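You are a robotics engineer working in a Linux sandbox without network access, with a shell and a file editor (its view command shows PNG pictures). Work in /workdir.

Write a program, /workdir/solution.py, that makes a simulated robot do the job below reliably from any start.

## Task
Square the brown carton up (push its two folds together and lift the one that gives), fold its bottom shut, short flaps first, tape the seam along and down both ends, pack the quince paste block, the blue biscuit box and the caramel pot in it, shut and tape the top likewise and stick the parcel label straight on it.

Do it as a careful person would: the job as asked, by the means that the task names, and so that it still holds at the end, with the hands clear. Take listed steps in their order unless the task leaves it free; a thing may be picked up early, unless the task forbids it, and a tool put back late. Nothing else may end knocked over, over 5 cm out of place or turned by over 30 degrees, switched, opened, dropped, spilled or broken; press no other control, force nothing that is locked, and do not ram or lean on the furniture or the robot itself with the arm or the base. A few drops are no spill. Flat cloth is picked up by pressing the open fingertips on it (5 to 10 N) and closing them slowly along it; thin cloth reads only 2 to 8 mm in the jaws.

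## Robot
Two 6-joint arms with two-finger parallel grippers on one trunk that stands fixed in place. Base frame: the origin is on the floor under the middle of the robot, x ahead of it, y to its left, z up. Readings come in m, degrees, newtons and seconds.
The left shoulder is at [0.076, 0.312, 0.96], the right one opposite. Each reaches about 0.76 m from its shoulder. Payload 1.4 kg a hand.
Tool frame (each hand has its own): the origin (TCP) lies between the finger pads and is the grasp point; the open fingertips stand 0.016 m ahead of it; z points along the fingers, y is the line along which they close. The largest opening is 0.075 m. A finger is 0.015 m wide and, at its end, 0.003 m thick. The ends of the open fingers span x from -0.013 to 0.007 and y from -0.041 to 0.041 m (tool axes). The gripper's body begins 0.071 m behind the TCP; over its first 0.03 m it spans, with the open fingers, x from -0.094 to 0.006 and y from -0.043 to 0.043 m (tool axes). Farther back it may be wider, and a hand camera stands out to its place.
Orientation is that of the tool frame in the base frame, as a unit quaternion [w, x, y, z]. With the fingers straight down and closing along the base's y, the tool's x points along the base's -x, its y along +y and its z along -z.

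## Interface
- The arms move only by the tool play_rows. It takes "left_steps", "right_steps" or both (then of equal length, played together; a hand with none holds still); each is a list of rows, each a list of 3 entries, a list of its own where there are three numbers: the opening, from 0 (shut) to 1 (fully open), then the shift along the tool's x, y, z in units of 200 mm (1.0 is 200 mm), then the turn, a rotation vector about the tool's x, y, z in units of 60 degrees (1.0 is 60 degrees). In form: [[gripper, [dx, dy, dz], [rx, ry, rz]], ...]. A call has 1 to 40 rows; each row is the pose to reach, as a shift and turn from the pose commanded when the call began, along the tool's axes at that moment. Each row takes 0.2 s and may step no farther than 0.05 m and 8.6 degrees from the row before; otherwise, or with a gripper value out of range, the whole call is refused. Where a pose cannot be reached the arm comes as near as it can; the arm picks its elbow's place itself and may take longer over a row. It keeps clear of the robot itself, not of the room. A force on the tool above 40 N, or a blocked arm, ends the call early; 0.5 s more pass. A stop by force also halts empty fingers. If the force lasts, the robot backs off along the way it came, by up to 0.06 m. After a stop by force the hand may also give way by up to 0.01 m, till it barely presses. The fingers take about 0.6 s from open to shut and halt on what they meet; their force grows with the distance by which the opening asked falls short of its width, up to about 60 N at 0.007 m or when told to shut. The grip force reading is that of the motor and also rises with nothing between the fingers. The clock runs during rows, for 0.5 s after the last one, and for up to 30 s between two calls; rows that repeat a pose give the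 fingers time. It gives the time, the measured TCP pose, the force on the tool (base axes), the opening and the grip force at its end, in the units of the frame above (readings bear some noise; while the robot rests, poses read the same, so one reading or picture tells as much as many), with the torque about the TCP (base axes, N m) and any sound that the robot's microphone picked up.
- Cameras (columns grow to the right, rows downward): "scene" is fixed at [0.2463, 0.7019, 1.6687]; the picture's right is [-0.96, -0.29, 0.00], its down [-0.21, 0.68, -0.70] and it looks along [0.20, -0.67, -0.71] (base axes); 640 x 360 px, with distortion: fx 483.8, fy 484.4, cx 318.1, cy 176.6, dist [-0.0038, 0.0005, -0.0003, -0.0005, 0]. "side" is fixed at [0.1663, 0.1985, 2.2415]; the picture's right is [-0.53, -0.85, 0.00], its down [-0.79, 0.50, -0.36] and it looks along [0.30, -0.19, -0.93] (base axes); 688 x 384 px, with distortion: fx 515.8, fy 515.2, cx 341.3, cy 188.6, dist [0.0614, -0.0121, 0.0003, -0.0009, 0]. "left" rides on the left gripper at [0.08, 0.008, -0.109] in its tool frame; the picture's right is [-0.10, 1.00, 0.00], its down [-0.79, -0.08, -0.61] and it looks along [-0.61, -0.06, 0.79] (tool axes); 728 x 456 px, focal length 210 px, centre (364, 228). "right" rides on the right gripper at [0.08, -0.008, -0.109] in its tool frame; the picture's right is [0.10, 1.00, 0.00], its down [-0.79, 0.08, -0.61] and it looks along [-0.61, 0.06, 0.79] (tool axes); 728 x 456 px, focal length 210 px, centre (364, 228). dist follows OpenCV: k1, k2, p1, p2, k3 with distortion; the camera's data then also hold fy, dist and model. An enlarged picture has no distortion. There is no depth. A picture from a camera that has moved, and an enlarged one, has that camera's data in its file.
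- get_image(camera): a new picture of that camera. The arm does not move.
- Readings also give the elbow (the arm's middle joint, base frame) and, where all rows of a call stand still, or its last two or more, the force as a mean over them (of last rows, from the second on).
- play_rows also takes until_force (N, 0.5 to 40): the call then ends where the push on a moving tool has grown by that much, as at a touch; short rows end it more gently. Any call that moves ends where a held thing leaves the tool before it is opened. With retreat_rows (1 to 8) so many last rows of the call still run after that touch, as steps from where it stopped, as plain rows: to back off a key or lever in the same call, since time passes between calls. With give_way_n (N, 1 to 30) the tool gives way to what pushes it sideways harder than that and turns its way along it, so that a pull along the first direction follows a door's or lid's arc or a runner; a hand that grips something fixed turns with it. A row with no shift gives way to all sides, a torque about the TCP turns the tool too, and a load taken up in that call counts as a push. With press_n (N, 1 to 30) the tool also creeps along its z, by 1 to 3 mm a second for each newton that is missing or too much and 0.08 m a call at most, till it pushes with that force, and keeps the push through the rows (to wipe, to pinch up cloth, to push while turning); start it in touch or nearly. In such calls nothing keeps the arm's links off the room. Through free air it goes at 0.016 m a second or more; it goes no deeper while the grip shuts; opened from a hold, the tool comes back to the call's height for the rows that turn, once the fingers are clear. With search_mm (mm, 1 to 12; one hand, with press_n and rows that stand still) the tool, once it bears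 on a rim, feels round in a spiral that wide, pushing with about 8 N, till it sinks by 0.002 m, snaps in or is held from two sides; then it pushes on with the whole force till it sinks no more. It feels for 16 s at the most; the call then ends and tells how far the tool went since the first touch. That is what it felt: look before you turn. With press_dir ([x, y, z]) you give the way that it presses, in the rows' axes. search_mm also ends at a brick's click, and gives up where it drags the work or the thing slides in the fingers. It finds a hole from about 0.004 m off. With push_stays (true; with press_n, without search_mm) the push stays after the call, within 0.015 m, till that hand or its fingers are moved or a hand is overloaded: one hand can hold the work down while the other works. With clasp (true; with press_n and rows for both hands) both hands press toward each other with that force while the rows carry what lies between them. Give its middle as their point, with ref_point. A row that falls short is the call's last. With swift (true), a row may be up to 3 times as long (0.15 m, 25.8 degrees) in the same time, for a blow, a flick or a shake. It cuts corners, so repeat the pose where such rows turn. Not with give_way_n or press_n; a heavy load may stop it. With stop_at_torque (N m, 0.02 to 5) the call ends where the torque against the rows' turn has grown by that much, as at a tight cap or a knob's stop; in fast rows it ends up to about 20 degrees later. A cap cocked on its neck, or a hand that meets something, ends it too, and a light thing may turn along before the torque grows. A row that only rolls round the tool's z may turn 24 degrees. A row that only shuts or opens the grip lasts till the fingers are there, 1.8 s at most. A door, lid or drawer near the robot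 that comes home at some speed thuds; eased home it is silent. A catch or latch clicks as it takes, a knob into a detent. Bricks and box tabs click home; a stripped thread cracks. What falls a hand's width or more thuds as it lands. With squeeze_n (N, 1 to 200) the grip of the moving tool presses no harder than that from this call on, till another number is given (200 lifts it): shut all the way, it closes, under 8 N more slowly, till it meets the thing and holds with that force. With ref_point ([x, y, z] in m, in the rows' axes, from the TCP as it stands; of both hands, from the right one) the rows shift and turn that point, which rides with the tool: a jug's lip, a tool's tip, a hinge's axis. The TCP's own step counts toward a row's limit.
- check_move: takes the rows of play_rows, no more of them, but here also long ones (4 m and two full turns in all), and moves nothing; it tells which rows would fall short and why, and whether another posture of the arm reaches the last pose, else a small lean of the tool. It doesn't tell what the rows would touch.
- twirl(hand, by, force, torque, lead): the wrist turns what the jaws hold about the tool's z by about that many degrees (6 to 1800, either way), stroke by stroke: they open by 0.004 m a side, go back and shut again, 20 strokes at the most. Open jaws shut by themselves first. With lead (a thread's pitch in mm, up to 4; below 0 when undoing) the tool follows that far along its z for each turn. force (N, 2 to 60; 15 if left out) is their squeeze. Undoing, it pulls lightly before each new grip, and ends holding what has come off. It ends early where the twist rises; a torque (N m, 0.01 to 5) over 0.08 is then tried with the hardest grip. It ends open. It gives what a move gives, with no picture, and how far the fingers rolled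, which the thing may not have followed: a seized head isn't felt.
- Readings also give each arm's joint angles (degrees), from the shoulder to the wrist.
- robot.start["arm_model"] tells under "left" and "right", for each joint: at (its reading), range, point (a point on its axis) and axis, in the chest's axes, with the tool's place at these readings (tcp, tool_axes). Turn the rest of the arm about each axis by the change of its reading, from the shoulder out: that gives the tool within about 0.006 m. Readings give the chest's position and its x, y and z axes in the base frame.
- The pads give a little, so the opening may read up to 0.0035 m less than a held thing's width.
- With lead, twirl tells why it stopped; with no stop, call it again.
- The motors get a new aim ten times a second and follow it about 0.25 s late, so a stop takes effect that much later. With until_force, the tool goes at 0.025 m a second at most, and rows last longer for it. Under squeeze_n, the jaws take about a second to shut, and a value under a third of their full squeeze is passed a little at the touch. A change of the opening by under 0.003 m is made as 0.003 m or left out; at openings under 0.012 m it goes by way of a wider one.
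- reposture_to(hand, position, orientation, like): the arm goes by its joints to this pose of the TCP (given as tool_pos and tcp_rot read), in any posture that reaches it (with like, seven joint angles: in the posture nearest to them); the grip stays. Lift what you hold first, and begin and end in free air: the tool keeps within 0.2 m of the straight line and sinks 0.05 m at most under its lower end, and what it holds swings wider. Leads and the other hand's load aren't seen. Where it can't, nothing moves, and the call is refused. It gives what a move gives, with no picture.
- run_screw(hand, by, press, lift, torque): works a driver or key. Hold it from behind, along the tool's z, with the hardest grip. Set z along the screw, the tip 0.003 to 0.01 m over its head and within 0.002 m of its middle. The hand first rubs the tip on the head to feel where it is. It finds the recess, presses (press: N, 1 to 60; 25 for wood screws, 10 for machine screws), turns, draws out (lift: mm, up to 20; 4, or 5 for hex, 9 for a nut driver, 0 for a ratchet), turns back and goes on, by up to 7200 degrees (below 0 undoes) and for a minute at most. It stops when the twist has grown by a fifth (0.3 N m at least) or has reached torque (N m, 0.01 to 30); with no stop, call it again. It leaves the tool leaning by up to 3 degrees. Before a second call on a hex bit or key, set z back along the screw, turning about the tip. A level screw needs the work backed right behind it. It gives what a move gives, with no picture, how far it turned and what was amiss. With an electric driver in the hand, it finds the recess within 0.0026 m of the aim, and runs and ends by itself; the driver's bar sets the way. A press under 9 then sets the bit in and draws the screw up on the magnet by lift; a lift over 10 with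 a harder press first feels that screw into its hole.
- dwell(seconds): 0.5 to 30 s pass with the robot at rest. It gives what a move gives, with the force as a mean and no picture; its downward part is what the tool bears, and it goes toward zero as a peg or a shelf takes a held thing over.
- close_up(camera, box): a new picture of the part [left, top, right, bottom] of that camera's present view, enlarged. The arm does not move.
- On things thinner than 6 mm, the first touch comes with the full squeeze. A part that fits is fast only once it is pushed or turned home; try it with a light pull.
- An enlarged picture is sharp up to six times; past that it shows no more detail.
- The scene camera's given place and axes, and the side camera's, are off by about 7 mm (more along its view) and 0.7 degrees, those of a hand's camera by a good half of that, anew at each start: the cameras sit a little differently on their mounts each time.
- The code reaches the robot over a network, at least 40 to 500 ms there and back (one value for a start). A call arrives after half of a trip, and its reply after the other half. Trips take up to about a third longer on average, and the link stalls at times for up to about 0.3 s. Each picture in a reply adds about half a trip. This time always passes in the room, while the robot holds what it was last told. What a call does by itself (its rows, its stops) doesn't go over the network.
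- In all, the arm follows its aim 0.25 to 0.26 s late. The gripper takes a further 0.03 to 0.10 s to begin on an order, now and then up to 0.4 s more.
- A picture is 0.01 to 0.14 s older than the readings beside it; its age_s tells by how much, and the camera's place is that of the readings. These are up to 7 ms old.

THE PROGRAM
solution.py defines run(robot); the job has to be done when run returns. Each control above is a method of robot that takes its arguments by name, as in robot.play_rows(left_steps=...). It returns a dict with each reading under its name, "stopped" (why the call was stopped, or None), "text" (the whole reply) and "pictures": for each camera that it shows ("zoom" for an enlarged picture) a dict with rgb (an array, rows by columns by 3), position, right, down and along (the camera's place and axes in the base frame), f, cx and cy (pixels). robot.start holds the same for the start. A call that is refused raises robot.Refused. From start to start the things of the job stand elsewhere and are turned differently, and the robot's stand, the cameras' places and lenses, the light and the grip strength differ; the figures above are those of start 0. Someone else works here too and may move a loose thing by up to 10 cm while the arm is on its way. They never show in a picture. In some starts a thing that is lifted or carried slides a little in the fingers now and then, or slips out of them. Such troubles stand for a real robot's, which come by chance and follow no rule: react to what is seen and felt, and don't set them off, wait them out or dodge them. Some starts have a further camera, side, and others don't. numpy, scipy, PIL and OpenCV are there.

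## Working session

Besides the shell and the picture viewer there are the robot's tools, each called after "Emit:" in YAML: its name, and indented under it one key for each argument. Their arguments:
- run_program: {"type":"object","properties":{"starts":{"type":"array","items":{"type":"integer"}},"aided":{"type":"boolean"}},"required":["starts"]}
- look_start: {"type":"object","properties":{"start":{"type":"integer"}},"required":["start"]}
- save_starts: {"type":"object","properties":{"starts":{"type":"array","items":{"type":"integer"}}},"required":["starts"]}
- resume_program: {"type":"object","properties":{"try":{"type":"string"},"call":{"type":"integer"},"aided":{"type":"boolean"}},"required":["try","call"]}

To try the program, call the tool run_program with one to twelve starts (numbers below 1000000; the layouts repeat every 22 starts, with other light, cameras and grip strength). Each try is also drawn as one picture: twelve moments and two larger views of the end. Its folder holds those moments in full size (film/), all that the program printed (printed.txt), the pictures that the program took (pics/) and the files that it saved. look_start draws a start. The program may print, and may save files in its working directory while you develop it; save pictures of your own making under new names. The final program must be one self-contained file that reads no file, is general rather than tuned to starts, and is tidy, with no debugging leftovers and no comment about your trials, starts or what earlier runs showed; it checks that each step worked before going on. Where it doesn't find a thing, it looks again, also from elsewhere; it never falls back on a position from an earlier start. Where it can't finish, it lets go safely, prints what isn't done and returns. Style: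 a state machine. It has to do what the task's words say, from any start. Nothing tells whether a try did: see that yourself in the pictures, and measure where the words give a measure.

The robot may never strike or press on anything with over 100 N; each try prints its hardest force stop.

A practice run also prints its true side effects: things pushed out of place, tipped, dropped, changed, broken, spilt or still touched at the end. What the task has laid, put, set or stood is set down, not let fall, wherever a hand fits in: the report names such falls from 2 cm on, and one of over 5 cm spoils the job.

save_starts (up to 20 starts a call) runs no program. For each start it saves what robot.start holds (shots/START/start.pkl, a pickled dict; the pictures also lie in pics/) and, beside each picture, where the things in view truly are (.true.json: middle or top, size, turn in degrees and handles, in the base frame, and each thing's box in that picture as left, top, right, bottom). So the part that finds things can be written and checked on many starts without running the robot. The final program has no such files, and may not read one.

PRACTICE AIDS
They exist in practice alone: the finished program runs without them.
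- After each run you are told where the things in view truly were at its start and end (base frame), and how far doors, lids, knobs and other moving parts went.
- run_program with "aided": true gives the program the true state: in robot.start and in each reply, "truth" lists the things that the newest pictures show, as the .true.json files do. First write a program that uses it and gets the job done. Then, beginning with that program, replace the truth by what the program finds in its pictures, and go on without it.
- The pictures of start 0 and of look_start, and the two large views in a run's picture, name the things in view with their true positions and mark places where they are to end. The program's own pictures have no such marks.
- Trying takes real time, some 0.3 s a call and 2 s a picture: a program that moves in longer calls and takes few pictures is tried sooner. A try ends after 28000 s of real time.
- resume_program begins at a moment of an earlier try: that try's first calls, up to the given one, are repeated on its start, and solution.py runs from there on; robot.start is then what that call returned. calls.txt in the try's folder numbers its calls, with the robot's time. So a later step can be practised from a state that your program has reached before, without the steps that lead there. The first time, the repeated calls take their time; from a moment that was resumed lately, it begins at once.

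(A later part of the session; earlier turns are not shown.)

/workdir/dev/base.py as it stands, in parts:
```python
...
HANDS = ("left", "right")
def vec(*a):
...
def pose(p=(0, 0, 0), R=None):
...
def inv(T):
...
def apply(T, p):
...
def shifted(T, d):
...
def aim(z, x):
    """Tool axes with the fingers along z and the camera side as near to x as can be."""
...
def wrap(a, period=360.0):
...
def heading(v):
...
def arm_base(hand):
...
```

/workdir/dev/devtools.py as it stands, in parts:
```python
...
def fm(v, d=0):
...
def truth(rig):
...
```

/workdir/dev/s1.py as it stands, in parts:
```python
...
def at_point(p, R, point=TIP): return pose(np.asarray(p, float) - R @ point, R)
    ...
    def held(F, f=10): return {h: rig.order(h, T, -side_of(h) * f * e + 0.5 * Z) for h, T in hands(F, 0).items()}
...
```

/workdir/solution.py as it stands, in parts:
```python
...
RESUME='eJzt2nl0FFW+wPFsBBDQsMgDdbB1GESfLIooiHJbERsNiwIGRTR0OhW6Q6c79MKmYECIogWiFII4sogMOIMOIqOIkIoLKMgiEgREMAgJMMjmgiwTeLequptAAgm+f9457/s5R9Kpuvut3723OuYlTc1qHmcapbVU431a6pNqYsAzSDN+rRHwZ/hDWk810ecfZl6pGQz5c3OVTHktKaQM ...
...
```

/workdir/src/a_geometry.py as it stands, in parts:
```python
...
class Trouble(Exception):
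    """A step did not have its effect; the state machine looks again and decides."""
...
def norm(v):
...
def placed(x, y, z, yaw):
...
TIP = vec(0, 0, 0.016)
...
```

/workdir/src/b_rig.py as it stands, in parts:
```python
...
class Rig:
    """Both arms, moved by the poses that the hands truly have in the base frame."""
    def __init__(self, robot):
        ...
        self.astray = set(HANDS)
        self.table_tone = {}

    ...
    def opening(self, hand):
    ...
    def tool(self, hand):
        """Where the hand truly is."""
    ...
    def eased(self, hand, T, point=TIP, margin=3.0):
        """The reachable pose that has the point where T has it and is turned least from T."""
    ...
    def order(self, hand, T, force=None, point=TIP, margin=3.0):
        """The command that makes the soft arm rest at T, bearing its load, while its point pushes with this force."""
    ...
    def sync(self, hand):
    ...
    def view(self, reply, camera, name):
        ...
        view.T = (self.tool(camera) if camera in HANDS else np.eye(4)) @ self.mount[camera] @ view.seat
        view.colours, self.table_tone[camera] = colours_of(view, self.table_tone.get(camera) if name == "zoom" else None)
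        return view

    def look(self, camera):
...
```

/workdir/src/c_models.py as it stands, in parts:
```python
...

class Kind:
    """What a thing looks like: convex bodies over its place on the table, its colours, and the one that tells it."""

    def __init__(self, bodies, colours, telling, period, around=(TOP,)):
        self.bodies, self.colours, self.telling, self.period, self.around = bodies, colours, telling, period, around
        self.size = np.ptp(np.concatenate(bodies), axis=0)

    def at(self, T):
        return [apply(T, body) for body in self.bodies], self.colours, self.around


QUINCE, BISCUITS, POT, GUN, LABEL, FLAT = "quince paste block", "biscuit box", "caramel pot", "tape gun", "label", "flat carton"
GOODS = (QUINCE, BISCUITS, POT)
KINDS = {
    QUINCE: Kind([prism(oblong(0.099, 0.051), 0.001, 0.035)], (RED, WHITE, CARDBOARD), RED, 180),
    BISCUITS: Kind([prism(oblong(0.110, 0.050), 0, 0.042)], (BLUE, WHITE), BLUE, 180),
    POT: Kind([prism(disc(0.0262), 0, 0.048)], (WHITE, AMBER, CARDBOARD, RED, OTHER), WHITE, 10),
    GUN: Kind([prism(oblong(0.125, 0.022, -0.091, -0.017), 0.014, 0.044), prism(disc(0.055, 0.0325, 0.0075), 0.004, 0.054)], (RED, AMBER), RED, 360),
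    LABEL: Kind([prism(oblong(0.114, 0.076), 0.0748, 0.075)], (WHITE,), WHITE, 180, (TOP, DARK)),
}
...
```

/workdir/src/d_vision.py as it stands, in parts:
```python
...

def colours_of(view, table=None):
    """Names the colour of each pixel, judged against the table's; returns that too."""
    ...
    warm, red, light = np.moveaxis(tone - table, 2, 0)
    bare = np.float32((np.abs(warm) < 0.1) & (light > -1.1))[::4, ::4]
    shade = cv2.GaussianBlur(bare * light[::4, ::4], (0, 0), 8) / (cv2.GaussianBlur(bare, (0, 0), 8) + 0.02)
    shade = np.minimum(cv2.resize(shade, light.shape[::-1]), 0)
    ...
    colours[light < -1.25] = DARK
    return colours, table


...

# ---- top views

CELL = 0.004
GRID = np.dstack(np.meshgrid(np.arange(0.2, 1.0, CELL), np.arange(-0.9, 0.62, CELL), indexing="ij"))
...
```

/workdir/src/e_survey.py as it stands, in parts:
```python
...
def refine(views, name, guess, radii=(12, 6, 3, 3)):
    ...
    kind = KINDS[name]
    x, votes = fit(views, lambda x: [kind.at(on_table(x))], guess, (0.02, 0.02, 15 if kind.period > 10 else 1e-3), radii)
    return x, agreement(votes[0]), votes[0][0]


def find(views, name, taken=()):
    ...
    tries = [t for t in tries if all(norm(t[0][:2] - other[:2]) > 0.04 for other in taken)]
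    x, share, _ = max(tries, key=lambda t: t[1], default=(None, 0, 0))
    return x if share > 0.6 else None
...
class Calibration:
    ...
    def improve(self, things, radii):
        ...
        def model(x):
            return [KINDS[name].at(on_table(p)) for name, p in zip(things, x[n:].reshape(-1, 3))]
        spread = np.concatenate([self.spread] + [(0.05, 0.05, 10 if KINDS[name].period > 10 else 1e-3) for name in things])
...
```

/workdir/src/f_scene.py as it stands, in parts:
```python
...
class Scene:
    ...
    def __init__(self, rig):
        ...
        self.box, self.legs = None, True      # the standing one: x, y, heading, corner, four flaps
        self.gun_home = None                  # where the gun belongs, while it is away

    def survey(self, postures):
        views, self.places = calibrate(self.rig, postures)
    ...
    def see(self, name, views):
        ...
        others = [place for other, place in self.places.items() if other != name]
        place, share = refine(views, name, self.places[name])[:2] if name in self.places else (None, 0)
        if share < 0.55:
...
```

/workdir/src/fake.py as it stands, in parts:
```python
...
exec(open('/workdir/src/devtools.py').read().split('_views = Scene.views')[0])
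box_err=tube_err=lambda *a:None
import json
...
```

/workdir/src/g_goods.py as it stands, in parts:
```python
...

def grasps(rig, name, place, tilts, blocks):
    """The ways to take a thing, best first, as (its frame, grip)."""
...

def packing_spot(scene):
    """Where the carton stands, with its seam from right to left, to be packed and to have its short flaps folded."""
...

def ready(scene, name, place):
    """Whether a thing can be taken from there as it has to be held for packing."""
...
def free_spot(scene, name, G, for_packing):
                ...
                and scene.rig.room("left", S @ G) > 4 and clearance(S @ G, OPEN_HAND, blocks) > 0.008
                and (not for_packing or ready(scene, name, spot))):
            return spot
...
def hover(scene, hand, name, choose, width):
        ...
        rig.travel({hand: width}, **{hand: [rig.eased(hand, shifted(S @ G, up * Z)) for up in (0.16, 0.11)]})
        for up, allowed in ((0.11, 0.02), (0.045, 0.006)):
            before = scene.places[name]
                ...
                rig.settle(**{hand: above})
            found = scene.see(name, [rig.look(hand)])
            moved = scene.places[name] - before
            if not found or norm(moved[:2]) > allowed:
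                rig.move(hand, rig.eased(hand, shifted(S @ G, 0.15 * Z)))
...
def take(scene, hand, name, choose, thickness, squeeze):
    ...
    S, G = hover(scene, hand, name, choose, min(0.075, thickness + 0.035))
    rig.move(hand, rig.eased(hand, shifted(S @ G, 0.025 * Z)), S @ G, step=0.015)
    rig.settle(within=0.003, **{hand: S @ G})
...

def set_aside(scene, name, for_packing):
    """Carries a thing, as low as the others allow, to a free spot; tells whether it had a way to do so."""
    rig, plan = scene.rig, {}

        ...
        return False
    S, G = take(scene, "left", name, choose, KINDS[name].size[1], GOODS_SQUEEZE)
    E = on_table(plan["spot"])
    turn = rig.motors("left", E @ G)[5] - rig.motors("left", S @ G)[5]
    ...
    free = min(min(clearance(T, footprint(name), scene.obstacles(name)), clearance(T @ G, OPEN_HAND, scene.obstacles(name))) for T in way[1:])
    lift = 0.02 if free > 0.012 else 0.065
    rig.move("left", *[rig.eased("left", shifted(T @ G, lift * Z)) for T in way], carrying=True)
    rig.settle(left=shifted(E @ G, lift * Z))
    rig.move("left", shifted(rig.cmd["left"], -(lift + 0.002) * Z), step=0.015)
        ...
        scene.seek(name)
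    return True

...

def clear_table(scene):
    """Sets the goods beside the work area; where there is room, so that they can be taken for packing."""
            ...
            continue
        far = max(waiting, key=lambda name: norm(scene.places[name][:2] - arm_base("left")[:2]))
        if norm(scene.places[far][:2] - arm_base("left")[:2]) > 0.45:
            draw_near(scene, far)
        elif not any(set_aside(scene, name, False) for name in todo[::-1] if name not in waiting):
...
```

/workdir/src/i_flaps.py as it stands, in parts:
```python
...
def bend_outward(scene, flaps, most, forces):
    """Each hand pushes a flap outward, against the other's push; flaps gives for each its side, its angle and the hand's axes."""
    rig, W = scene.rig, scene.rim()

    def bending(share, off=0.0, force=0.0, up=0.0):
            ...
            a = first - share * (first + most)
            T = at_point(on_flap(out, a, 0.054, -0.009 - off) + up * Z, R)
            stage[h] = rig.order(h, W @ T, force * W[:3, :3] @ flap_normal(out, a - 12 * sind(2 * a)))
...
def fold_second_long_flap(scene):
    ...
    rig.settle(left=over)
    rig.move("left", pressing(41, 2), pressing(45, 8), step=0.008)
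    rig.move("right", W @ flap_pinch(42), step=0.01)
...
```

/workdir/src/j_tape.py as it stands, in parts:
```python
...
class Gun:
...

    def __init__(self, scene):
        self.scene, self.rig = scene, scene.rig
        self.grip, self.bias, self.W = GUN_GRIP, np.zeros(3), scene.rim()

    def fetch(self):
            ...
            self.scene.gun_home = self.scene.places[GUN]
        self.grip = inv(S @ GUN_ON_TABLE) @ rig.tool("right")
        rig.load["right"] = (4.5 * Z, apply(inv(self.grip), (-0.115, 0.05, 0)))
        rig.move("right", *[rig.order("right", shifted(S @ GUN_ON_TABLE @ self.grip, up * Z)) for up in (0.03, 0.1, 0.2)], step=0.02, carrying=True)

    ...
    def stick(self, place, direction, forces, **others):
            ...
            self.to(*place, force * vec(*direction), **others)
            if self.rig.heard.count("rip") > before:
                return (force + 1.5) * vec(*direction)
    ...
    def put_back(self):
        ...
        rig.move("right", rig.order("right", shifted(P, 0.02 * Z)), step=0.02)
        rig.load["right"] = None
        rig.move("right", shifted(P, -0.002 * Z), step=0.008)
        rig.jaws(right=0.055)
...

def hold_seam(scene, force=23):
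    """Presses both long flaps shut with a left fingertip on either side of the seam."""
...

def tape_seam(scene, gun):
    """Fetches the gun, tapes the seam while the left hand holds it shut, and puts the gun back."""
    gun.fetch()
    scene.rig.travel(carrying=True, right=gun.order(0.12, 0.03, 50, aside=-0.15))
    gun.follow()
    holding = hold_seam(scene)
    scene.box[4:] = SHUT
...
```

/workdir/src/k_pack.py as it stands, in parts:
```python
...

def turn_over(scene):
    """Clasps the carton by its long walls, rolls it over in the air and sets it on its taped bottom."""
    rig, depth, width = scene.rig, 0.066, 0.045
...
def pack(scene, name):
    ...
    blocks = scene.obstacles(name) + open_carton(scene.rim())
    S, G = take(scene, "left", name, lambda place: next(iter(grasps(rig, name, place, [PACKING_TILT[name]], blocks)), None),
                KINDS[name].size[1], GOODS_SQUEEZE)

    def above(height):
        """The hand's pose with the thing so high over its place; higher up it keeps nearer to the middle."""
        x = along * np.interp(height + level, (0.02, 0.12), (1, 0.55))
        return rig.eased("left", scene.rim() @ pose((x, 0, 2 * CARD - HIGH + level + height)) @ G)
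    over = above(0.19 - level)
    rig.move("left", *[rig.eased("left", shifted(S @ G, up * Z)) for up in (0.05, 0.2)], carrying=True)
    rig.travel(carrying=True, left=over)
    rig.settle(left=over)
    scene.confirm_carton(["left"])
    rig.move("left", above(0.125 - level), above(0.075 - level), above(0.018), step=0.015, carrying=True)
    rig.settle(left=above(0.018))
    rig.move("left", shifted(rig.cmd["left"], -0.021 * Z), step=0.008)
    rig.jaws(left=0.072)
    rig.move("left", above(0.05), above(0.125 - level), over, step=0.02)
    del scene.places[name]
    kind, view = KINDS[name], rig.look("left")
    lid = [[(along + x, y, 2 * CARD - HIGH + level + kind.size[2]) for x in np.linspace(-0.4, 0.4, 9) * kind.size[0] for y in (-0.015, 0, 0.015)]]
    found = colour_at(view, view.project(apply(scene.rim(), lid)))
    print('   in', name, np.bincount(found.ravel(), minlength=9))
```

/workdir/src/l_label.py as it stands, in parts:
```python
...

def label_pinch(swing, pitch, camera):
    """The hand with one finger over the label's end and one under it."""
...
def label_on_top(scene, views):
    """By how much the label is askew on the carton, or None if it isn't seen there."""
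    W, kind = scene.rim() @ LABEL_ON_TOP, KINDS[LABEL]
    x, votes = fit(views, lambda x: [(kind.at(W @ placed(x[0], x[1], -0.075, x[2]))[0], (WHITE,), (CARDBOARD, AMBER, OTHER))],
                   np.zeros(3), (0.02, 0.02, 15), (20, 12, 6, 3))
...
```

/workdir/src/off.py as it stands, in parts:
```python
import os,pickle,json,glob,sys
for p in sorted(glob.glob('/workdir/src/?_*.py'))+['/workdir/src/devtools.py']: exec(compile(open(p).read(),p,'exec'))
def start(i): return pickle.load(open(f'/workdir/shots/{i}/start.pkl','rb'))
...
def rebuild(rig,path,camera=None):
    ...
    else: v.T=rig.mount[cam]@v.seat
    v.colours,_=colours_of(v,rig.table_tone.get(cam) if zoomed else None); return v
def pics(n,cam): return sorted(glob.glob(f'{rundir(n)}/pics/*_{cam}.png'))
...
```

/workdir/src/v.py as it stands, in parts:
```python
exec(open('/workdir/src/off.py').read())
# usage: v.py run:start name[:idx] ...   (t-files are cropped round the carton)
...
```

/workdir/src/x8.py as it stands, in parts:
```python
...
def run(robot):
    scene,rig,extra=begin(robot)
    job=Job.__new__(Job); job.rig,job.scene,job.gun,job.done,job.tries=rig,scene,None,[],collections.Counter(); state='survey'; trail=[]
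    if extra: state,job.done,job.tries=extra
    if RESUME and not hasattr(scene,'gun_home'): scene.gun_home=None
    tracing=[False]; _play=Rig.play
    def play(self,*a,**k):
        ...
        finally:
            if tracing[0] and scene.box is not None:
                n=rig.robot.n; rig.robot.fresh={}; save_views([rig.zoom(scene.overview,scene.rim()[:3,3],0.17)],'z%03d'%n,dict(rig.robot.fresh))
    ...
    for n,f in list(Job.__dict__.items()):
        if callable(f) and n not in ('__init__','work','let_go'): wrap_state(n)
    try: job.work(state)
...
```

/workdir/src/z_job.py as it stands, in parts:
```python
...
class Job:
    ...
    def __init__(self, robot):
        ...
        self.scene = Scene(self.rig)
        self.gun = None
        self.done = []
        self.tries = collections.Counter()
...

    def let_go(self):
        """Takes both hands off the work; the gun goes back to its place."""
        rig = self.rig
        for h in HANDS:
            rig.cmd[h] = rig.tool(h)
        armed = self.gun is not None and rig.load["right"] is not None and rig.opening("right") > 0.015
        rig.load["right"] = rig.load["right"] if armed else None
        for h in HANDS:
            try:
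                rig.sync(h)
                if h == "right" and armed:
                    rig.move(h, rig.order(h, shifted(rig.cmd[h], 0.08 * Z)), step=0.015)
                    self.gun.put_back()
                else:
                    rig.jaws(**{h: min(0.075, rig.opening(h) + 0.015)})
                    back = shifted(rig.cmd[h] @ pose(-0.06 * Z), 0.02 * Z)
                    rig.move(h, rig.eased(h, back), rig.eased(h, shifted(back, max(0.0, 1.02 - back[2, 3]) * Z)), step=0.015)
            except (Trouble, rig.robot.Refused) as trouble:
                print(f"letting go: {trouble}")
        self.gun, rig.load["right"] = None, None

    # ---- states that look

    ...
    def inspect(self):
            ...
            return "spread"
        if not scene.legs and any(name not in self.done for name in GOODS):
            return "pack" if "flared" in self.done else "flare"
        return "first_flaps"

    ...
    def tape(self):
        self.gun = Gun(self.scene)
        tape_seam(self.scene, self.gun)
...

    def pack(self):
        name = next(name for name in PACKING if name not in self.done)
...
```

```bash
cd /workdir/src; python3 - <<'E'
from ed import *
# --- steady table tone
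cut('d_vision.py','def colours_of(view','    bare = np','''def tones(rgb):
    """How warm, how red and how light each pixel is."""
    log = np.log(cv2.GaussianBlur(rgb.astype(np.float32), (0, 0), 0.7) + 6)
    return np.dstack([log[..., 0] - log[..., 2], log[..., 0] - log[..., 1], log.mean(2)])


def table_tone(rgb):
    """The table is the coldest large thing in most pictures."""
    tone = tones(rgb)[::3, ::3].reshape(-1, 3)
    lit = tone[tone[:, 2] >= min(3.6, np.median(tone[:, 2]))]
    return np.median(lit[lit[:, 0] < np.percentile(lit[:, 0], 4) + 0.12], axis=0)


def colours_of(rgb, table):
    """Names the colour of each pixel, judged against the table's tone."""
    warm, red, light = np.moveaxis(tones(rgb) - table, 2, 0)
''')
sub('d_vision.py','    return colours, table\n','    return colours\n')
sub('d_vision.py','bare * light[::4, ::4]','bare * np.float32(light[::4, ::4])')
sub('b_rig.py','self.table_tone = {}','self.table_tones = {c: [] for c in self.cameras}')
sub('b_rig.py','''        view.colours, self.table_tone[camera] = colours_of(view, self.table_tone.get(camera) if name == "zoom" else None)
''','''        if name == camera and len(self.table_tones[camera]) < 9:
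            self.table_tones[camera].append(table_tone(view.rgb))
        view.colours = colours_of(view.rgb, np.median(self.table_tones[camera], axis=0))
''')
sub('d_vision.py','''

# ---- top views''','''

def contrast(view, bodies):
    """How plainly the picture shows an edge, whatever its colours, along each body's own outline."""
    steps = [np.zeros(10)]
    for points in filter(None, (outline(view, view.T, [body], 3.0) for body in bodies)):
        sides = np.float32([points[3] + s * points[4] for s in (-1.5, 1.5)])
        inner, outer = np.log(cv2.remap(view.rgb, sides[..., 0], sides[..., 1], cv2.INTER_LINEAR) + 12.0)
        steps.append(np.minimum(np.linalg.norm(inner - outer, axis=1), 0.6))
    return float(np.concatenate(steps).mean() / 0.6)


def best_shift(view, bodies, T, shifts):
    """The shift in the frame T with which the bodies show most plainly, and that contrast."""
    score, shift = max((contrast(view, [apply(T, body + shift) for body in bodies]) - norm(shift), shift) for shift in itertools.product(*shifts))
    return vec(*shift), score


# ---- top views''')
# --- white faces
cut('c_models.py','class Kind:','QUINCE, BISCUITS, POT, GUN','''class Kind:
    """What a thing looks like: convex bodies over its place on the table, its colours, the one that tells it, and its white face."""

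    def __init__(self, bodies, colours, telling, period, face=None, around=(TOP,)):
        self.bodies, self.colours, self.telling, self.period, self.face, self.around = bodies, colours, telling, period, face, around
        self.size = np.ptp(np.concatenate(bodies), axis=0)

    def at(self, T):
        parts = [([apply(T, body) for body in self.bodies], self.colours, self.around)]
        if self.face is not None:
            parts.append(([apply(T, self.face)], (WHITE,), (OTHER, CARDBOARD, RED, BLUE, AMBER)))
        return parts


''')
sub('c_models.py','RED, 180),','RED, 180, prism(oblong(0.072, 0.039), 0.0355, 0.036)),')
sub('c_models.py','BLUE, 180),','BLUE, 180, prism(oblong(0.110, 0.050), 0.0415, 0.042)),')
sub('c_models.py','WHITE, 10),','WHITE, 10, prism(disc(0.0266), 0.0375, 0.048)),')
sub('c_models.py','WHITE, 180, (TOP, DARK))','WHITE, 180, around=(TOP, DARK))')
sub('e_survey.py','lambda x: [kind.at(on_table(x))]','lambda x: kind.at(on_table(x))')
sub('e_survey.py','return x, agreement(votes[0]), votes[0][0]','return x, agreement(votes.sum(0))')
sub('e_survey.py','x, share, _ = max(tries, key=lambda t: t[1], default=(None, 0, 0))','x, share = max(tries, key=lambda t: t[1], default=(None, 0))')
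sub('f_scene.py','refine(views, name, self.places[name])[:2]','refine(views, name, self.places[name])')
sub('e_survey.py','return [KINDS[name].at(on_table(p)) for name, p in zip(things, x[n:].reshape(-1, 3))]','return [part for name, p in zip(things, x[n:].reshape(-1, 3)) for part in KINDS[name].at(on_table(p))]')
sub('l_label.py','W, kind = scene.rim() @ LABEL_ON_TOP, KINDS[LABEL]','W, sheet = scene.rim() @ LABEL_ON_TOP, KINDS[LABEL].bodies[0]')
sub('l_label.py','(kind.at(W @ placed(x[0], x[1], -0.075, x[2]))[0],','([apply(W @ placed(x[0], x[1], -0.075, x[2]), sheet)],')
# --- spread
sub('i_flaps.py','flaps gives for each its side, its angle and the hand\'s axes."""','flaps gives for each its side, its angle and the hand\'s axes.\n\n    The fingers cross the flap\'s edge at its middle, so that the carton doesn\'t turn."""')
sub('i_flaps.py','T = at_point(on_flap(out, a, 0.054, -0.009 - off) + up * Z, R)','T = at_point(on_flap(out, a, 0.054, -0.009 - off) + up * Z + 0.025 * abs(out[1]) * R[0, 2] * X, R)')
sub('i_flaps.py','pressing(41, 2), pressing(45, 8)','pressing(41, 2), pressing(45, 10)')
# --- gun
sub('j_tape.py','''        self.grip = inv(S @ GUN_ON_TABLE) @ rig.tool("right")
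''','''        held = inv(S @ GUN_ON_TABLE) @ rig.tool("right")
        self.grip = pose((held[0, 3], GUN_GRIP[1, 3], held[2, 3]), aim(held[:3, 2] * (1, 0, 1), -X))
        self.scene.put_back["right"] = self.put_back
''')
sub('j_tape.py','''        rig.move("right", *[rig.order("right", shifted(S @ GUN_ON_TABLE @ self.grip, up * Z))''','''        rig.move("right", *[rig.order("right", shifted(S @ GUN_ON_TABLE @ held, up * Z))''')
sub('j_tape.py','''        rig.load["right"] = None
''','''        rig.load["right"] = scene.put_back["right"] = None
''')
sub('j_tape.py','''    def __init__(self, scene):
        self.scene, self.rig = scene, scene.rig
''','''    def __init__(self, scene):
        self.scene, self.rig = scene, scene.rig
        self.mending = min(scene.box[[4, 6]]) > 70      # some tape is on already, and the roller makes no sound on that
''')
sub('j_tape.py','''            if self.rig.heard.count("rip") > before:''','''            if self.rig.heard.count("rip") > before or self.mending and force >= 4:''')
sub('j_tape.py','def hold_seam(scene, force=23):','def hold_seam(scene, force):')
sub('j_tape.py','holding = hold_seam(scene)','holding = hold_seam(scene, 14 if gun.mending else 23)')
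sub('j_tape.py','''def tape_seam(scene, gun):''','def tape_seam(scene):')
sub('j_tape.py','''    gun.fetch()
''','''    gun = Gun(scene)
    gun.fetch()
''')
sub('f_scene.py','''        self.gun_home = None                  # where the gun belongs, while it is away
''','''        self.gun_home = None                  # where the gun belongs, while it is away
        self.put_back = dict.fromkeys(HANDS)  # for a hand that carries something, what sets that down again
''')
# --- goods
cut('g_goods.py','def grasps(','def packing_spot','''def grasps(rig, name, place, tilts, blocks, spare=0.0):
    """The ways to take a thing, best first, as (its frame, grip); with spare, they allow for a place that is a little off."""
    ways = []
    for yaw in np.arange(0, 360, 15) if name == POT else (place[2], place[2] + 180):
        for tilt in tilts:
            S, G = on_table((*place[:2], yaw)), goods_grip(name, tilt)
            room = rig.room("left", S @ G)
            if room > 2 + 5 * spare:
                gap = min(clearance(shifted(S @ G, up * Z), OPEN_HAND, blocks) for up in (0, 0.02, 0.05))
                if gap > 0.003 + 0.006 * spare and clearance(S @ G, OPEN_HAND, [TABLE_TOP]) > 0.004:
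                    ways.append((min(room, 15) + 1000 * min(gap, 0.02) - abs(tilt) / 5, S, G))
    return [way[1:] for way in sorted(ways, key=lambda way: -way[0])]


''')
sub('g_goods.py','def ready(scene, name, place):','def ready(scene, name, place, spare=0.0):')
sub('g_goods.py','[PACKING_TILT[name]], blocks))','[PACKING_TILT[name]], blocks, spare))')
sub('g_goods.py','ready(scene, name, spot))','ready(scene, name, spot, 1))')
cut('g_goods.py','        for up, allowed in','            found = scene.see','''        for low in (False, True):
            before = scene.places[name]
            if low:
                above = rig.eased(hand, shifted(S @ G, 0.045 * Z))
                rig.move(hand, above)
                rig.settle(**{hand: above})
''')
sub('g_goods.py','norm(moved[:2]) > allowed:','norm(moved[:2]) > 0.015 or name != POT and abs(wrap(moved[2], 180)) > 10:')
sub('g_goods.py','rig.eased(hand, shifted(S @ G, 0.025 * Z)), S @ G, step=0.015)','*[rig.eased(hand, shifted(S @ G, up * Z)) for up in (0.04, 0.025)], S @ G, step=0.015)')
cut('g_goods.py','def set_aside(','    rig, plan = scene.rig, {}','''def take_goods(scene, name, choose):
    S, G = take(scene, "left", name, choose, KINDS[name].size[1], GOODS_SQUEEZE)

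    def put_back():
        scene.rig.travel(carrying=True, left=scene.rig.eased("left", shifted(S @ G, 0.2 * Z)))
        set_down(scene, name, S, G, 0.06)
    scene.put_back["left"] = put_back
    return S, G


def present_grip(rig, name, G):
    """The grip as the hand's camera shows it, since a thing may slide in the jaws."""
    kind, T = KINDS[name], rig.tool("left") @ inv(G)
    if rig.opening("left") < kind.size[1] / 2:
        raise Trouble(f"the {name} has slipped out")
    slid, plain = best_shift(rig.look("left"), kind.bodies + [kind.face], T, (np.arange(-0.026, 0.027, 0.0013), (-0.001, 0, 0.001), np.arange(-0.015, 0.007, 0.003)))
    print('   grip', name[0], fm(1000 * slid), '%.2f' % plain, true_slide(rig, name, T))
    return pose(-slid * (1, 0, 1)) @ G if plain > 0.4 else G


def set_down(scene, name, E, G, lift):
    """Lowers a thing from so high over the place E, lets go, and sees where it stands."""
    rig = scene.rig
    P = E @ present_grip(rig, name, G)
    rig.move("left", *[rig.eased("left", shifted(P, up * Z)) for up in (lift, 0.015)], step=0.015, carrying=True)
    rig.settle(left=shifted(P, 0.015 * Z))
    rig.move("left", shifted(rig.cmd["left"], -0.018 * Z), step=0.01)
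    scene.put_back["left"] = None
    rig.jaws(left=0.075)
    rig.move("left", *[rig.eased("left", shifted(P, up * Z)) for up in (0.04, 0.12)])
    scene.places[name] = vec(*E[:2, 3], heading(E[:3, 0]))
    if not scene.see(name, [rig.look("left")]):
        scene.seek(name)


def set_aside(scene, name, for_packing):
    """Carries a thing, as low as the others allow, to a free spot; tells whether it had a way to do so."""
''')
sub('g_goods.py','''    S, G = take(scene, "left", name, choose, KINDS[name].size[1], GOODS_SQUEEZE)
    E =''','''    S, G = take_goods(scene, name, choose)
    E =''')
cut('g_goods.py','    rig.settle(left=shifted(E @ G, lift * Z))','    return True','    set_down(scene, name, E, G, lift)\n')
sub('g_goods.py','lift = 0.02 if free > 0.012 else 0.065','lift = 0.02 if free > 0.025 else 0.07')
sub('g_goods.py','''def clear_table(scene):''','''def far_away(scene, name):
    return norm(scene.places[name][:2] - arm_base("left")[:2]) - 0.45


def make_ready(scene, name):
    """Brings a thing toward a place from where it can be packed."""
    if set_aside(scene, name, True):
        return
    if far_away(scene, name) > 0:
        draw_near(scene, name)
    elif not set_aside(scene, name, False):
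        raise Trouble(f"the {name} can't be taken where it is")


def clear_table(scene):''')
cut('g_goods.py','        far = max(waiting','            draw_near(scene, far)','''        far = max(waiting, key=lambda name: far_away(scene, name))
        if far_away(scene, far) > 0:
''')
cut('k_pack.py','    S, G = take(scene, "left", name','    def above(height)','''    S, G = take_goods(scene, name, lambda place: next(iter(grasps(rig, name, place, [PACKING_TILT[name]], blocks)), None))
    E, kind = scene.rim() @ pose((along, 0, 2 * CARD - HIGH + level)), KINDS[name]

''')
cut('k_pack.py','    def above(height)',None,'''    def above(height):
        """The hand's pose with the thing so high over its place; higher up it keeps nearer to the middle."""
        return rig.eased("left", E @ pose((-along * np.interp(height + level, (0.02, 0.12), (0, 0.45)), 0, height)) @ G)
    over = above(0.19 - level)
    rig.move("left", *[rig.eased("left", shifted(S @ G, up * Z)) for up in (0.05, 0.2)], carrying=True)
    rig.travel(carrying=True, left=over)
    rig.settle(left=over)
    scene.confirm_carton(["left"])
    G = present_grip(rig, name, G)
    rig.move("left", above(0.17 - level), above(0.125 - level), above(0.075 - level), above(0.018), step=0.015, carrying=True)
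    rig.settle(left=above(0.018))
    rig.move("left", shifted(rig.cmd["left"], -0.021 * Z), step=0.008)
    print('   down', fm(1000 * (inv(E) @ rig.tool("left") @ inv(G))[:3, 3]))
    if (inv(E) @ rig.tool("left") @ inv(G))[2, 3] > 0.016:
        raise Trouble(f"the {name} doesn't go down into the carton")
    scene.put_back["left"] = None
    rig.jaws(left=0.072)
    rig.move("left", above(0.05), above(0.125 - level), over, step=0.02)
    del scene.places[name]
    off, plain = best_shift(rig.look("left"), [kind.face], E, (np.arange(-0.03, 0.031, 0.003), np.arange(-0.03, 0.031, 0.002), (0,)))
    print('   in', name[0], fm(1000 * off), '%.2f' % plain, true_slide(rig, name, E))
''')
# --- job
cut('z_job.py','    def let_go(self):','    # ---- states that look','''    def let_go(self):
        """Takes both hands off the work; what they carry goes back to its place."""
        rig = self.rig
        for h in reversed(HANDS):
            put_back = self.scene.put_back[h] if rig.opening(h) > 0.015 else None
            here = rig.tool(h)
            try:
                rig.cmd[h] = rig.order(h, here) if put_back else here
                rig.sync(h)
                if put_back:
                    rig.move(h, rig.order(h, shifted(here, max(0.03, 1.0 - here[2, 3]) * Z)), step=0.015)
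                    put_back()
                else:
                    rig.jaws(**{h: min(0.075, rig.opening(h) + 0.015)})
                    back = shifted(here @ pose(-0.06 * Z), 0.02 * Z)
                    rig.move(h, rig.eased(h, back), rig.eased(h, shifted(back, max(0.0, 1.02 - back[2, 3]) * Z)), step=0.015)
            except (Trouble, rig.robot.Refused) as trouble:
                print(f"letting go: {trouble}")
            self.scene.put_back[h] = rig.load[h] = None

''')
sub('z_job.py','        self.gun = None\n        self.done','        self.done')
cut('z_job.py','        self.gun = Gun(self.scene)','\n    def turn','        tape_seam(self.scene)\n')
cut('z_job.py','    def pack(self):','    def label','''    def unpacked(self):
        return [name for name in PACKING if name not in self.done]

    def bring(self):
        make_ready(self.scene, self.unpacked()[0])

    def pack(self):
        name = self.unpacked()[0]
        pack(self.scene, name)
        self.done.append(name)

''')
cut('z_job.py','        if not scene.legs and any(name not','        return "first_flaps"','''        if not scene.legs and self.unpacked():
            if "flared" not in self.done:
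                return "flare"
            name = self.unpacked()[0]
            return "pack" if ready(scene, name, scene.places[name]) else "bring"
''')
# --- dev
sub('x8.py',"job.rig,job.scene,job.gun,job.done,job.tries=rig,scene,None,[],collections.Counter()","job.rig,job.scene,job.done,job.tries=rig,scene,[],collections.Counter()")
sub('x8.py',"('__init__','work','let_go')","('__init__','work','let_go','unpacked')")
sub('x8.py',"    if RESUME and not hasattr(scene,'gun_home'): scene.gun_home=None\n","")
sub('x8.py',"            if tracing[0] and scene.box is not None:","            if tracing[0] and scene.box is None:\n                n=rig.robot.n; save_views([rig.zoom(scene.overview,vec(.6,.15,.78),0.2)],'z%03d'%n,{}); print('  @%d'%n,*[k[0]+fm(true_place(rig.robot.th,k)*(1000,1000,1)) for k in GOODS],fm(1000*apply(rig.tool('left'),TIP)))\n            if tracing[0] and scene.box is not None:")
open('devtools.py','a').write('''
def true_slide(rig, name, T):
    t = truth(rig).get(TRUE_NAME[name])
    return 'T?' if t is None else 'T' + fm(1000 * (apply(inv(T), t['centre']) - KINDS[name].size[2] / 2 * Z)) + 'tilt%.0f' % t['tilt']
_view = Rig.view
def _vw(self, reply, camera, name):
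    v = _view(self, reply, camera, name)
    if isinstance(self.robot, Spy):
        with open('views.pkl', 'ab') as f: pickle.dump((self.robot.n, {k: x for k, x in v.__dict__.items() if k not in ('rgb', 'colours')}, np.median(self.table_tones[camera], axis=0), truth(self), {h: self.tool(h) for h in HANDS}), f)
    return v
Rig.view = _vw
_follow = Gun.follow
def _fl(self):
    try: _follow(self)
    finally: print(' R' + fm(1000 * self.roller()) + true_roller(self.scene, self.grip))
Gun.follow = _fl
''')
sub('off.py',"v.colours,_=colours_of(v,rig.table_tone.get(cam) if zoomed else None); return v","v.colours=colours_of(v.rgb,np.median(rig.table_tones[cam],axis=0) if hasattr(rig,'table_tones') else rig.table_tone[cam]); return v")
open('off.py','a').write('''
_AV={}
def allviews(run):
    if run not in _AV:
        D={}; f=open(rundir(run)+'/views.pkl','rb')
        try:
            while True: r=pickle.load(f); D[r[0]]=r[1:]
        except EOFError: pass
        fs=sorted((p for p in glob.glob(rundir(run)+'/pics/*.png') if not os.path.basename(p).startswith('000_')),key=lambda p:int(os.path.basename(p).split('_')[0]))
        _AV[run]=D,shot_index(run)
    return _AV[run]
def getview(run,n):
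    D,I=allviews(run); d,tone,th,tools=D[n]; v=mkview(d); v.rgb=loadp(I[n]).rgb; v.colours=colours_of(v.rgb,tone); v.th,v.tools=th,tools; return v
''')
sub('fake.py',"box_err=tube_err=lambda *a:None","box_err=tube_err=true_slide=lambda *a:None")
E
python3 fake.py 13; python3 fake.py 8
cat > /tmp/a.py <<'E'
exec(open('/workdir/src/off.py').read())
run='77:0'; scene,rig=state(run,'pack352'); ims=[]
for n,name in ((342,POT),(432,BISCUITS),(472,QUINCE)):
    v=shot(rig,run,n); T=v.T@inv(rig.mount['left']@v.seat)@inv(goods_grip(name,PACKING_TILT[name])); kind=KINDS[name]; t0=time.time()
    s,p=best_shift(v,kind.bodies+[kind.face],T,(np.arange(-0.026, 0.027, 0.0013), (-0.001, 0, 0.001), np.arange(-0.015, 0.007, 0.003)))
    th=pickle.load(open(rundir(run)+'/v%d.pkl'%n,'rb'))[1]
    print(name,fm(1000*s),p,fm(1000*(apply(inv(T),th[TRUE_NAME[name]]['centre'])-kind.size[2]/2*Z)),time.time()-t0)
    ims.append(bright(drawn(v,[apply(T,kind.bodies[0]+s)]))[60:320,234:494])
for n,name in ((348,POT),(438,BISCUITS),(479,QUINCE),(348,BISCUITS),(438,QUINCE)):
    v=shot(rig,run,n); E=scene.rim() @ pose((PACKING[name][0], 0, 2 * CARD - HIGH + PACKING[name][1])); kind=KINDS[name]
    s,p=best_shift(v,[kind.face],E,(np.arange(-0.03, 0.031, 0.003), np.arange(-0.03, 0.031, 0.002), (0,))); print(n,name,fm(1000*s),p)
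    ims.append(bright(drawn(v,[apply(E,kind.face+s)]))[0:260,234:494])
put(ims,4)
for run,mk,n0 in (('77:2','pack313',313),('77:13','pack287',287)):
    scene,rig=state(run,mk); I=shot_index(run)
    for n in [n for n in I if n>n0 and 'left' in I[n]][:6]:
        v=shot(rig,run,n); x,sh=refine([v],POT,scene.places[POT]); ok=scene.see(POT,[v]); print(run,n,fm(x*(1000,1000,1)),'%.2f'%sh,ok,end=' | ')
E
python3 /tmp/a.py
```

```text
['survey', 'clear', 'drag', 'square', 'stand', 'first_flaps', 'second_flap', 'tape', 'turn', 'place', 'flare', 'pack', 'bring', 'pack', 'pack', 'first_flaps', 'second_flap', 'tape', 'label'] 430 calls, t 685, cpu 11  label (0,0,0)
   label (0.0,0.0,0.0) 0.89
The job is done.

['survey', 'clear', 'drag', 'square', 'stand', 'first_flaps', 'second_flap', 'tape', 'turn', 'place', 'flare', 'pack', 'pack', 'pack', 'first_flaps', 'second_flap', 'tape', 'label'] 452 calls, t 720, cpu 10  label (0,0,0)
   label (0.0,0.0,0.0) 0.89
The job is done.

caramel pot (-7,0,-3) 0.7490881974848209 (-2,-13,-5) 0.24742555618286133
biscuit box (5,1,-3) 0.8626028087548193 (4,-5,-2) 0.2685699462890625
quince paste block (-4,1,6) 0.8107867663635845 (-6,-6,3) 0.26182007789611816
348 caramel pot (-6,4,0) 0.7782778366855599
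438 biscuit box (3,-2,0) 0.7799843004325339
479 quince paste block (-15,2,0) 0.7417081192987613
348 biscuit box (6,-18,0) 0.5342566279222809
438 quince paste block (27,-2,0) 0.548856818588365
77:2 315 (545,261,180) 0.58 True | 77:2 320 (545,264,180) 0.46 False | 77:2 325 (546,263,180) 0.45 False | 77:2 330 (545,262,180) 0.44 False | 77:2 335 (547,262,180) 0.53 False | 77:2 340 (548,263,180) 0.70 True | 77:13 289 (454,361,0) 0.74 True | 77:13 292 (454,361,0) 0.00 True | 77:13 295 (431,281,-0) 0.77 True | 77:13 298 (430,283,-0) 0.80 True | 77:13 303 (433,283,-0) 0.59 True | 77:13 308 (434,284,-0) 0.71 True | 
```

View /tmp/m.png

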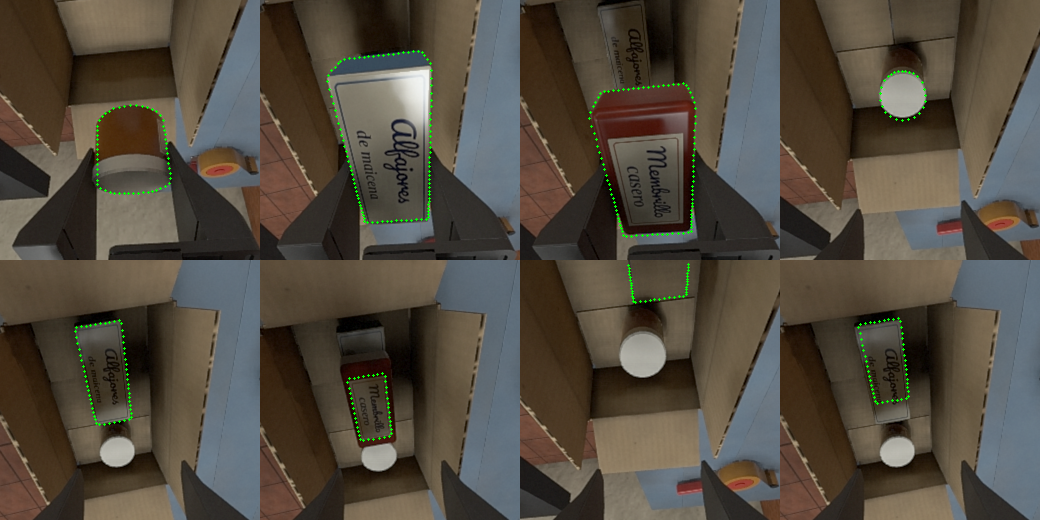

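```bash
cd /workdir/src; TRACE=label,clear python3 mk.py x8.py
```

```text
(no output)
```

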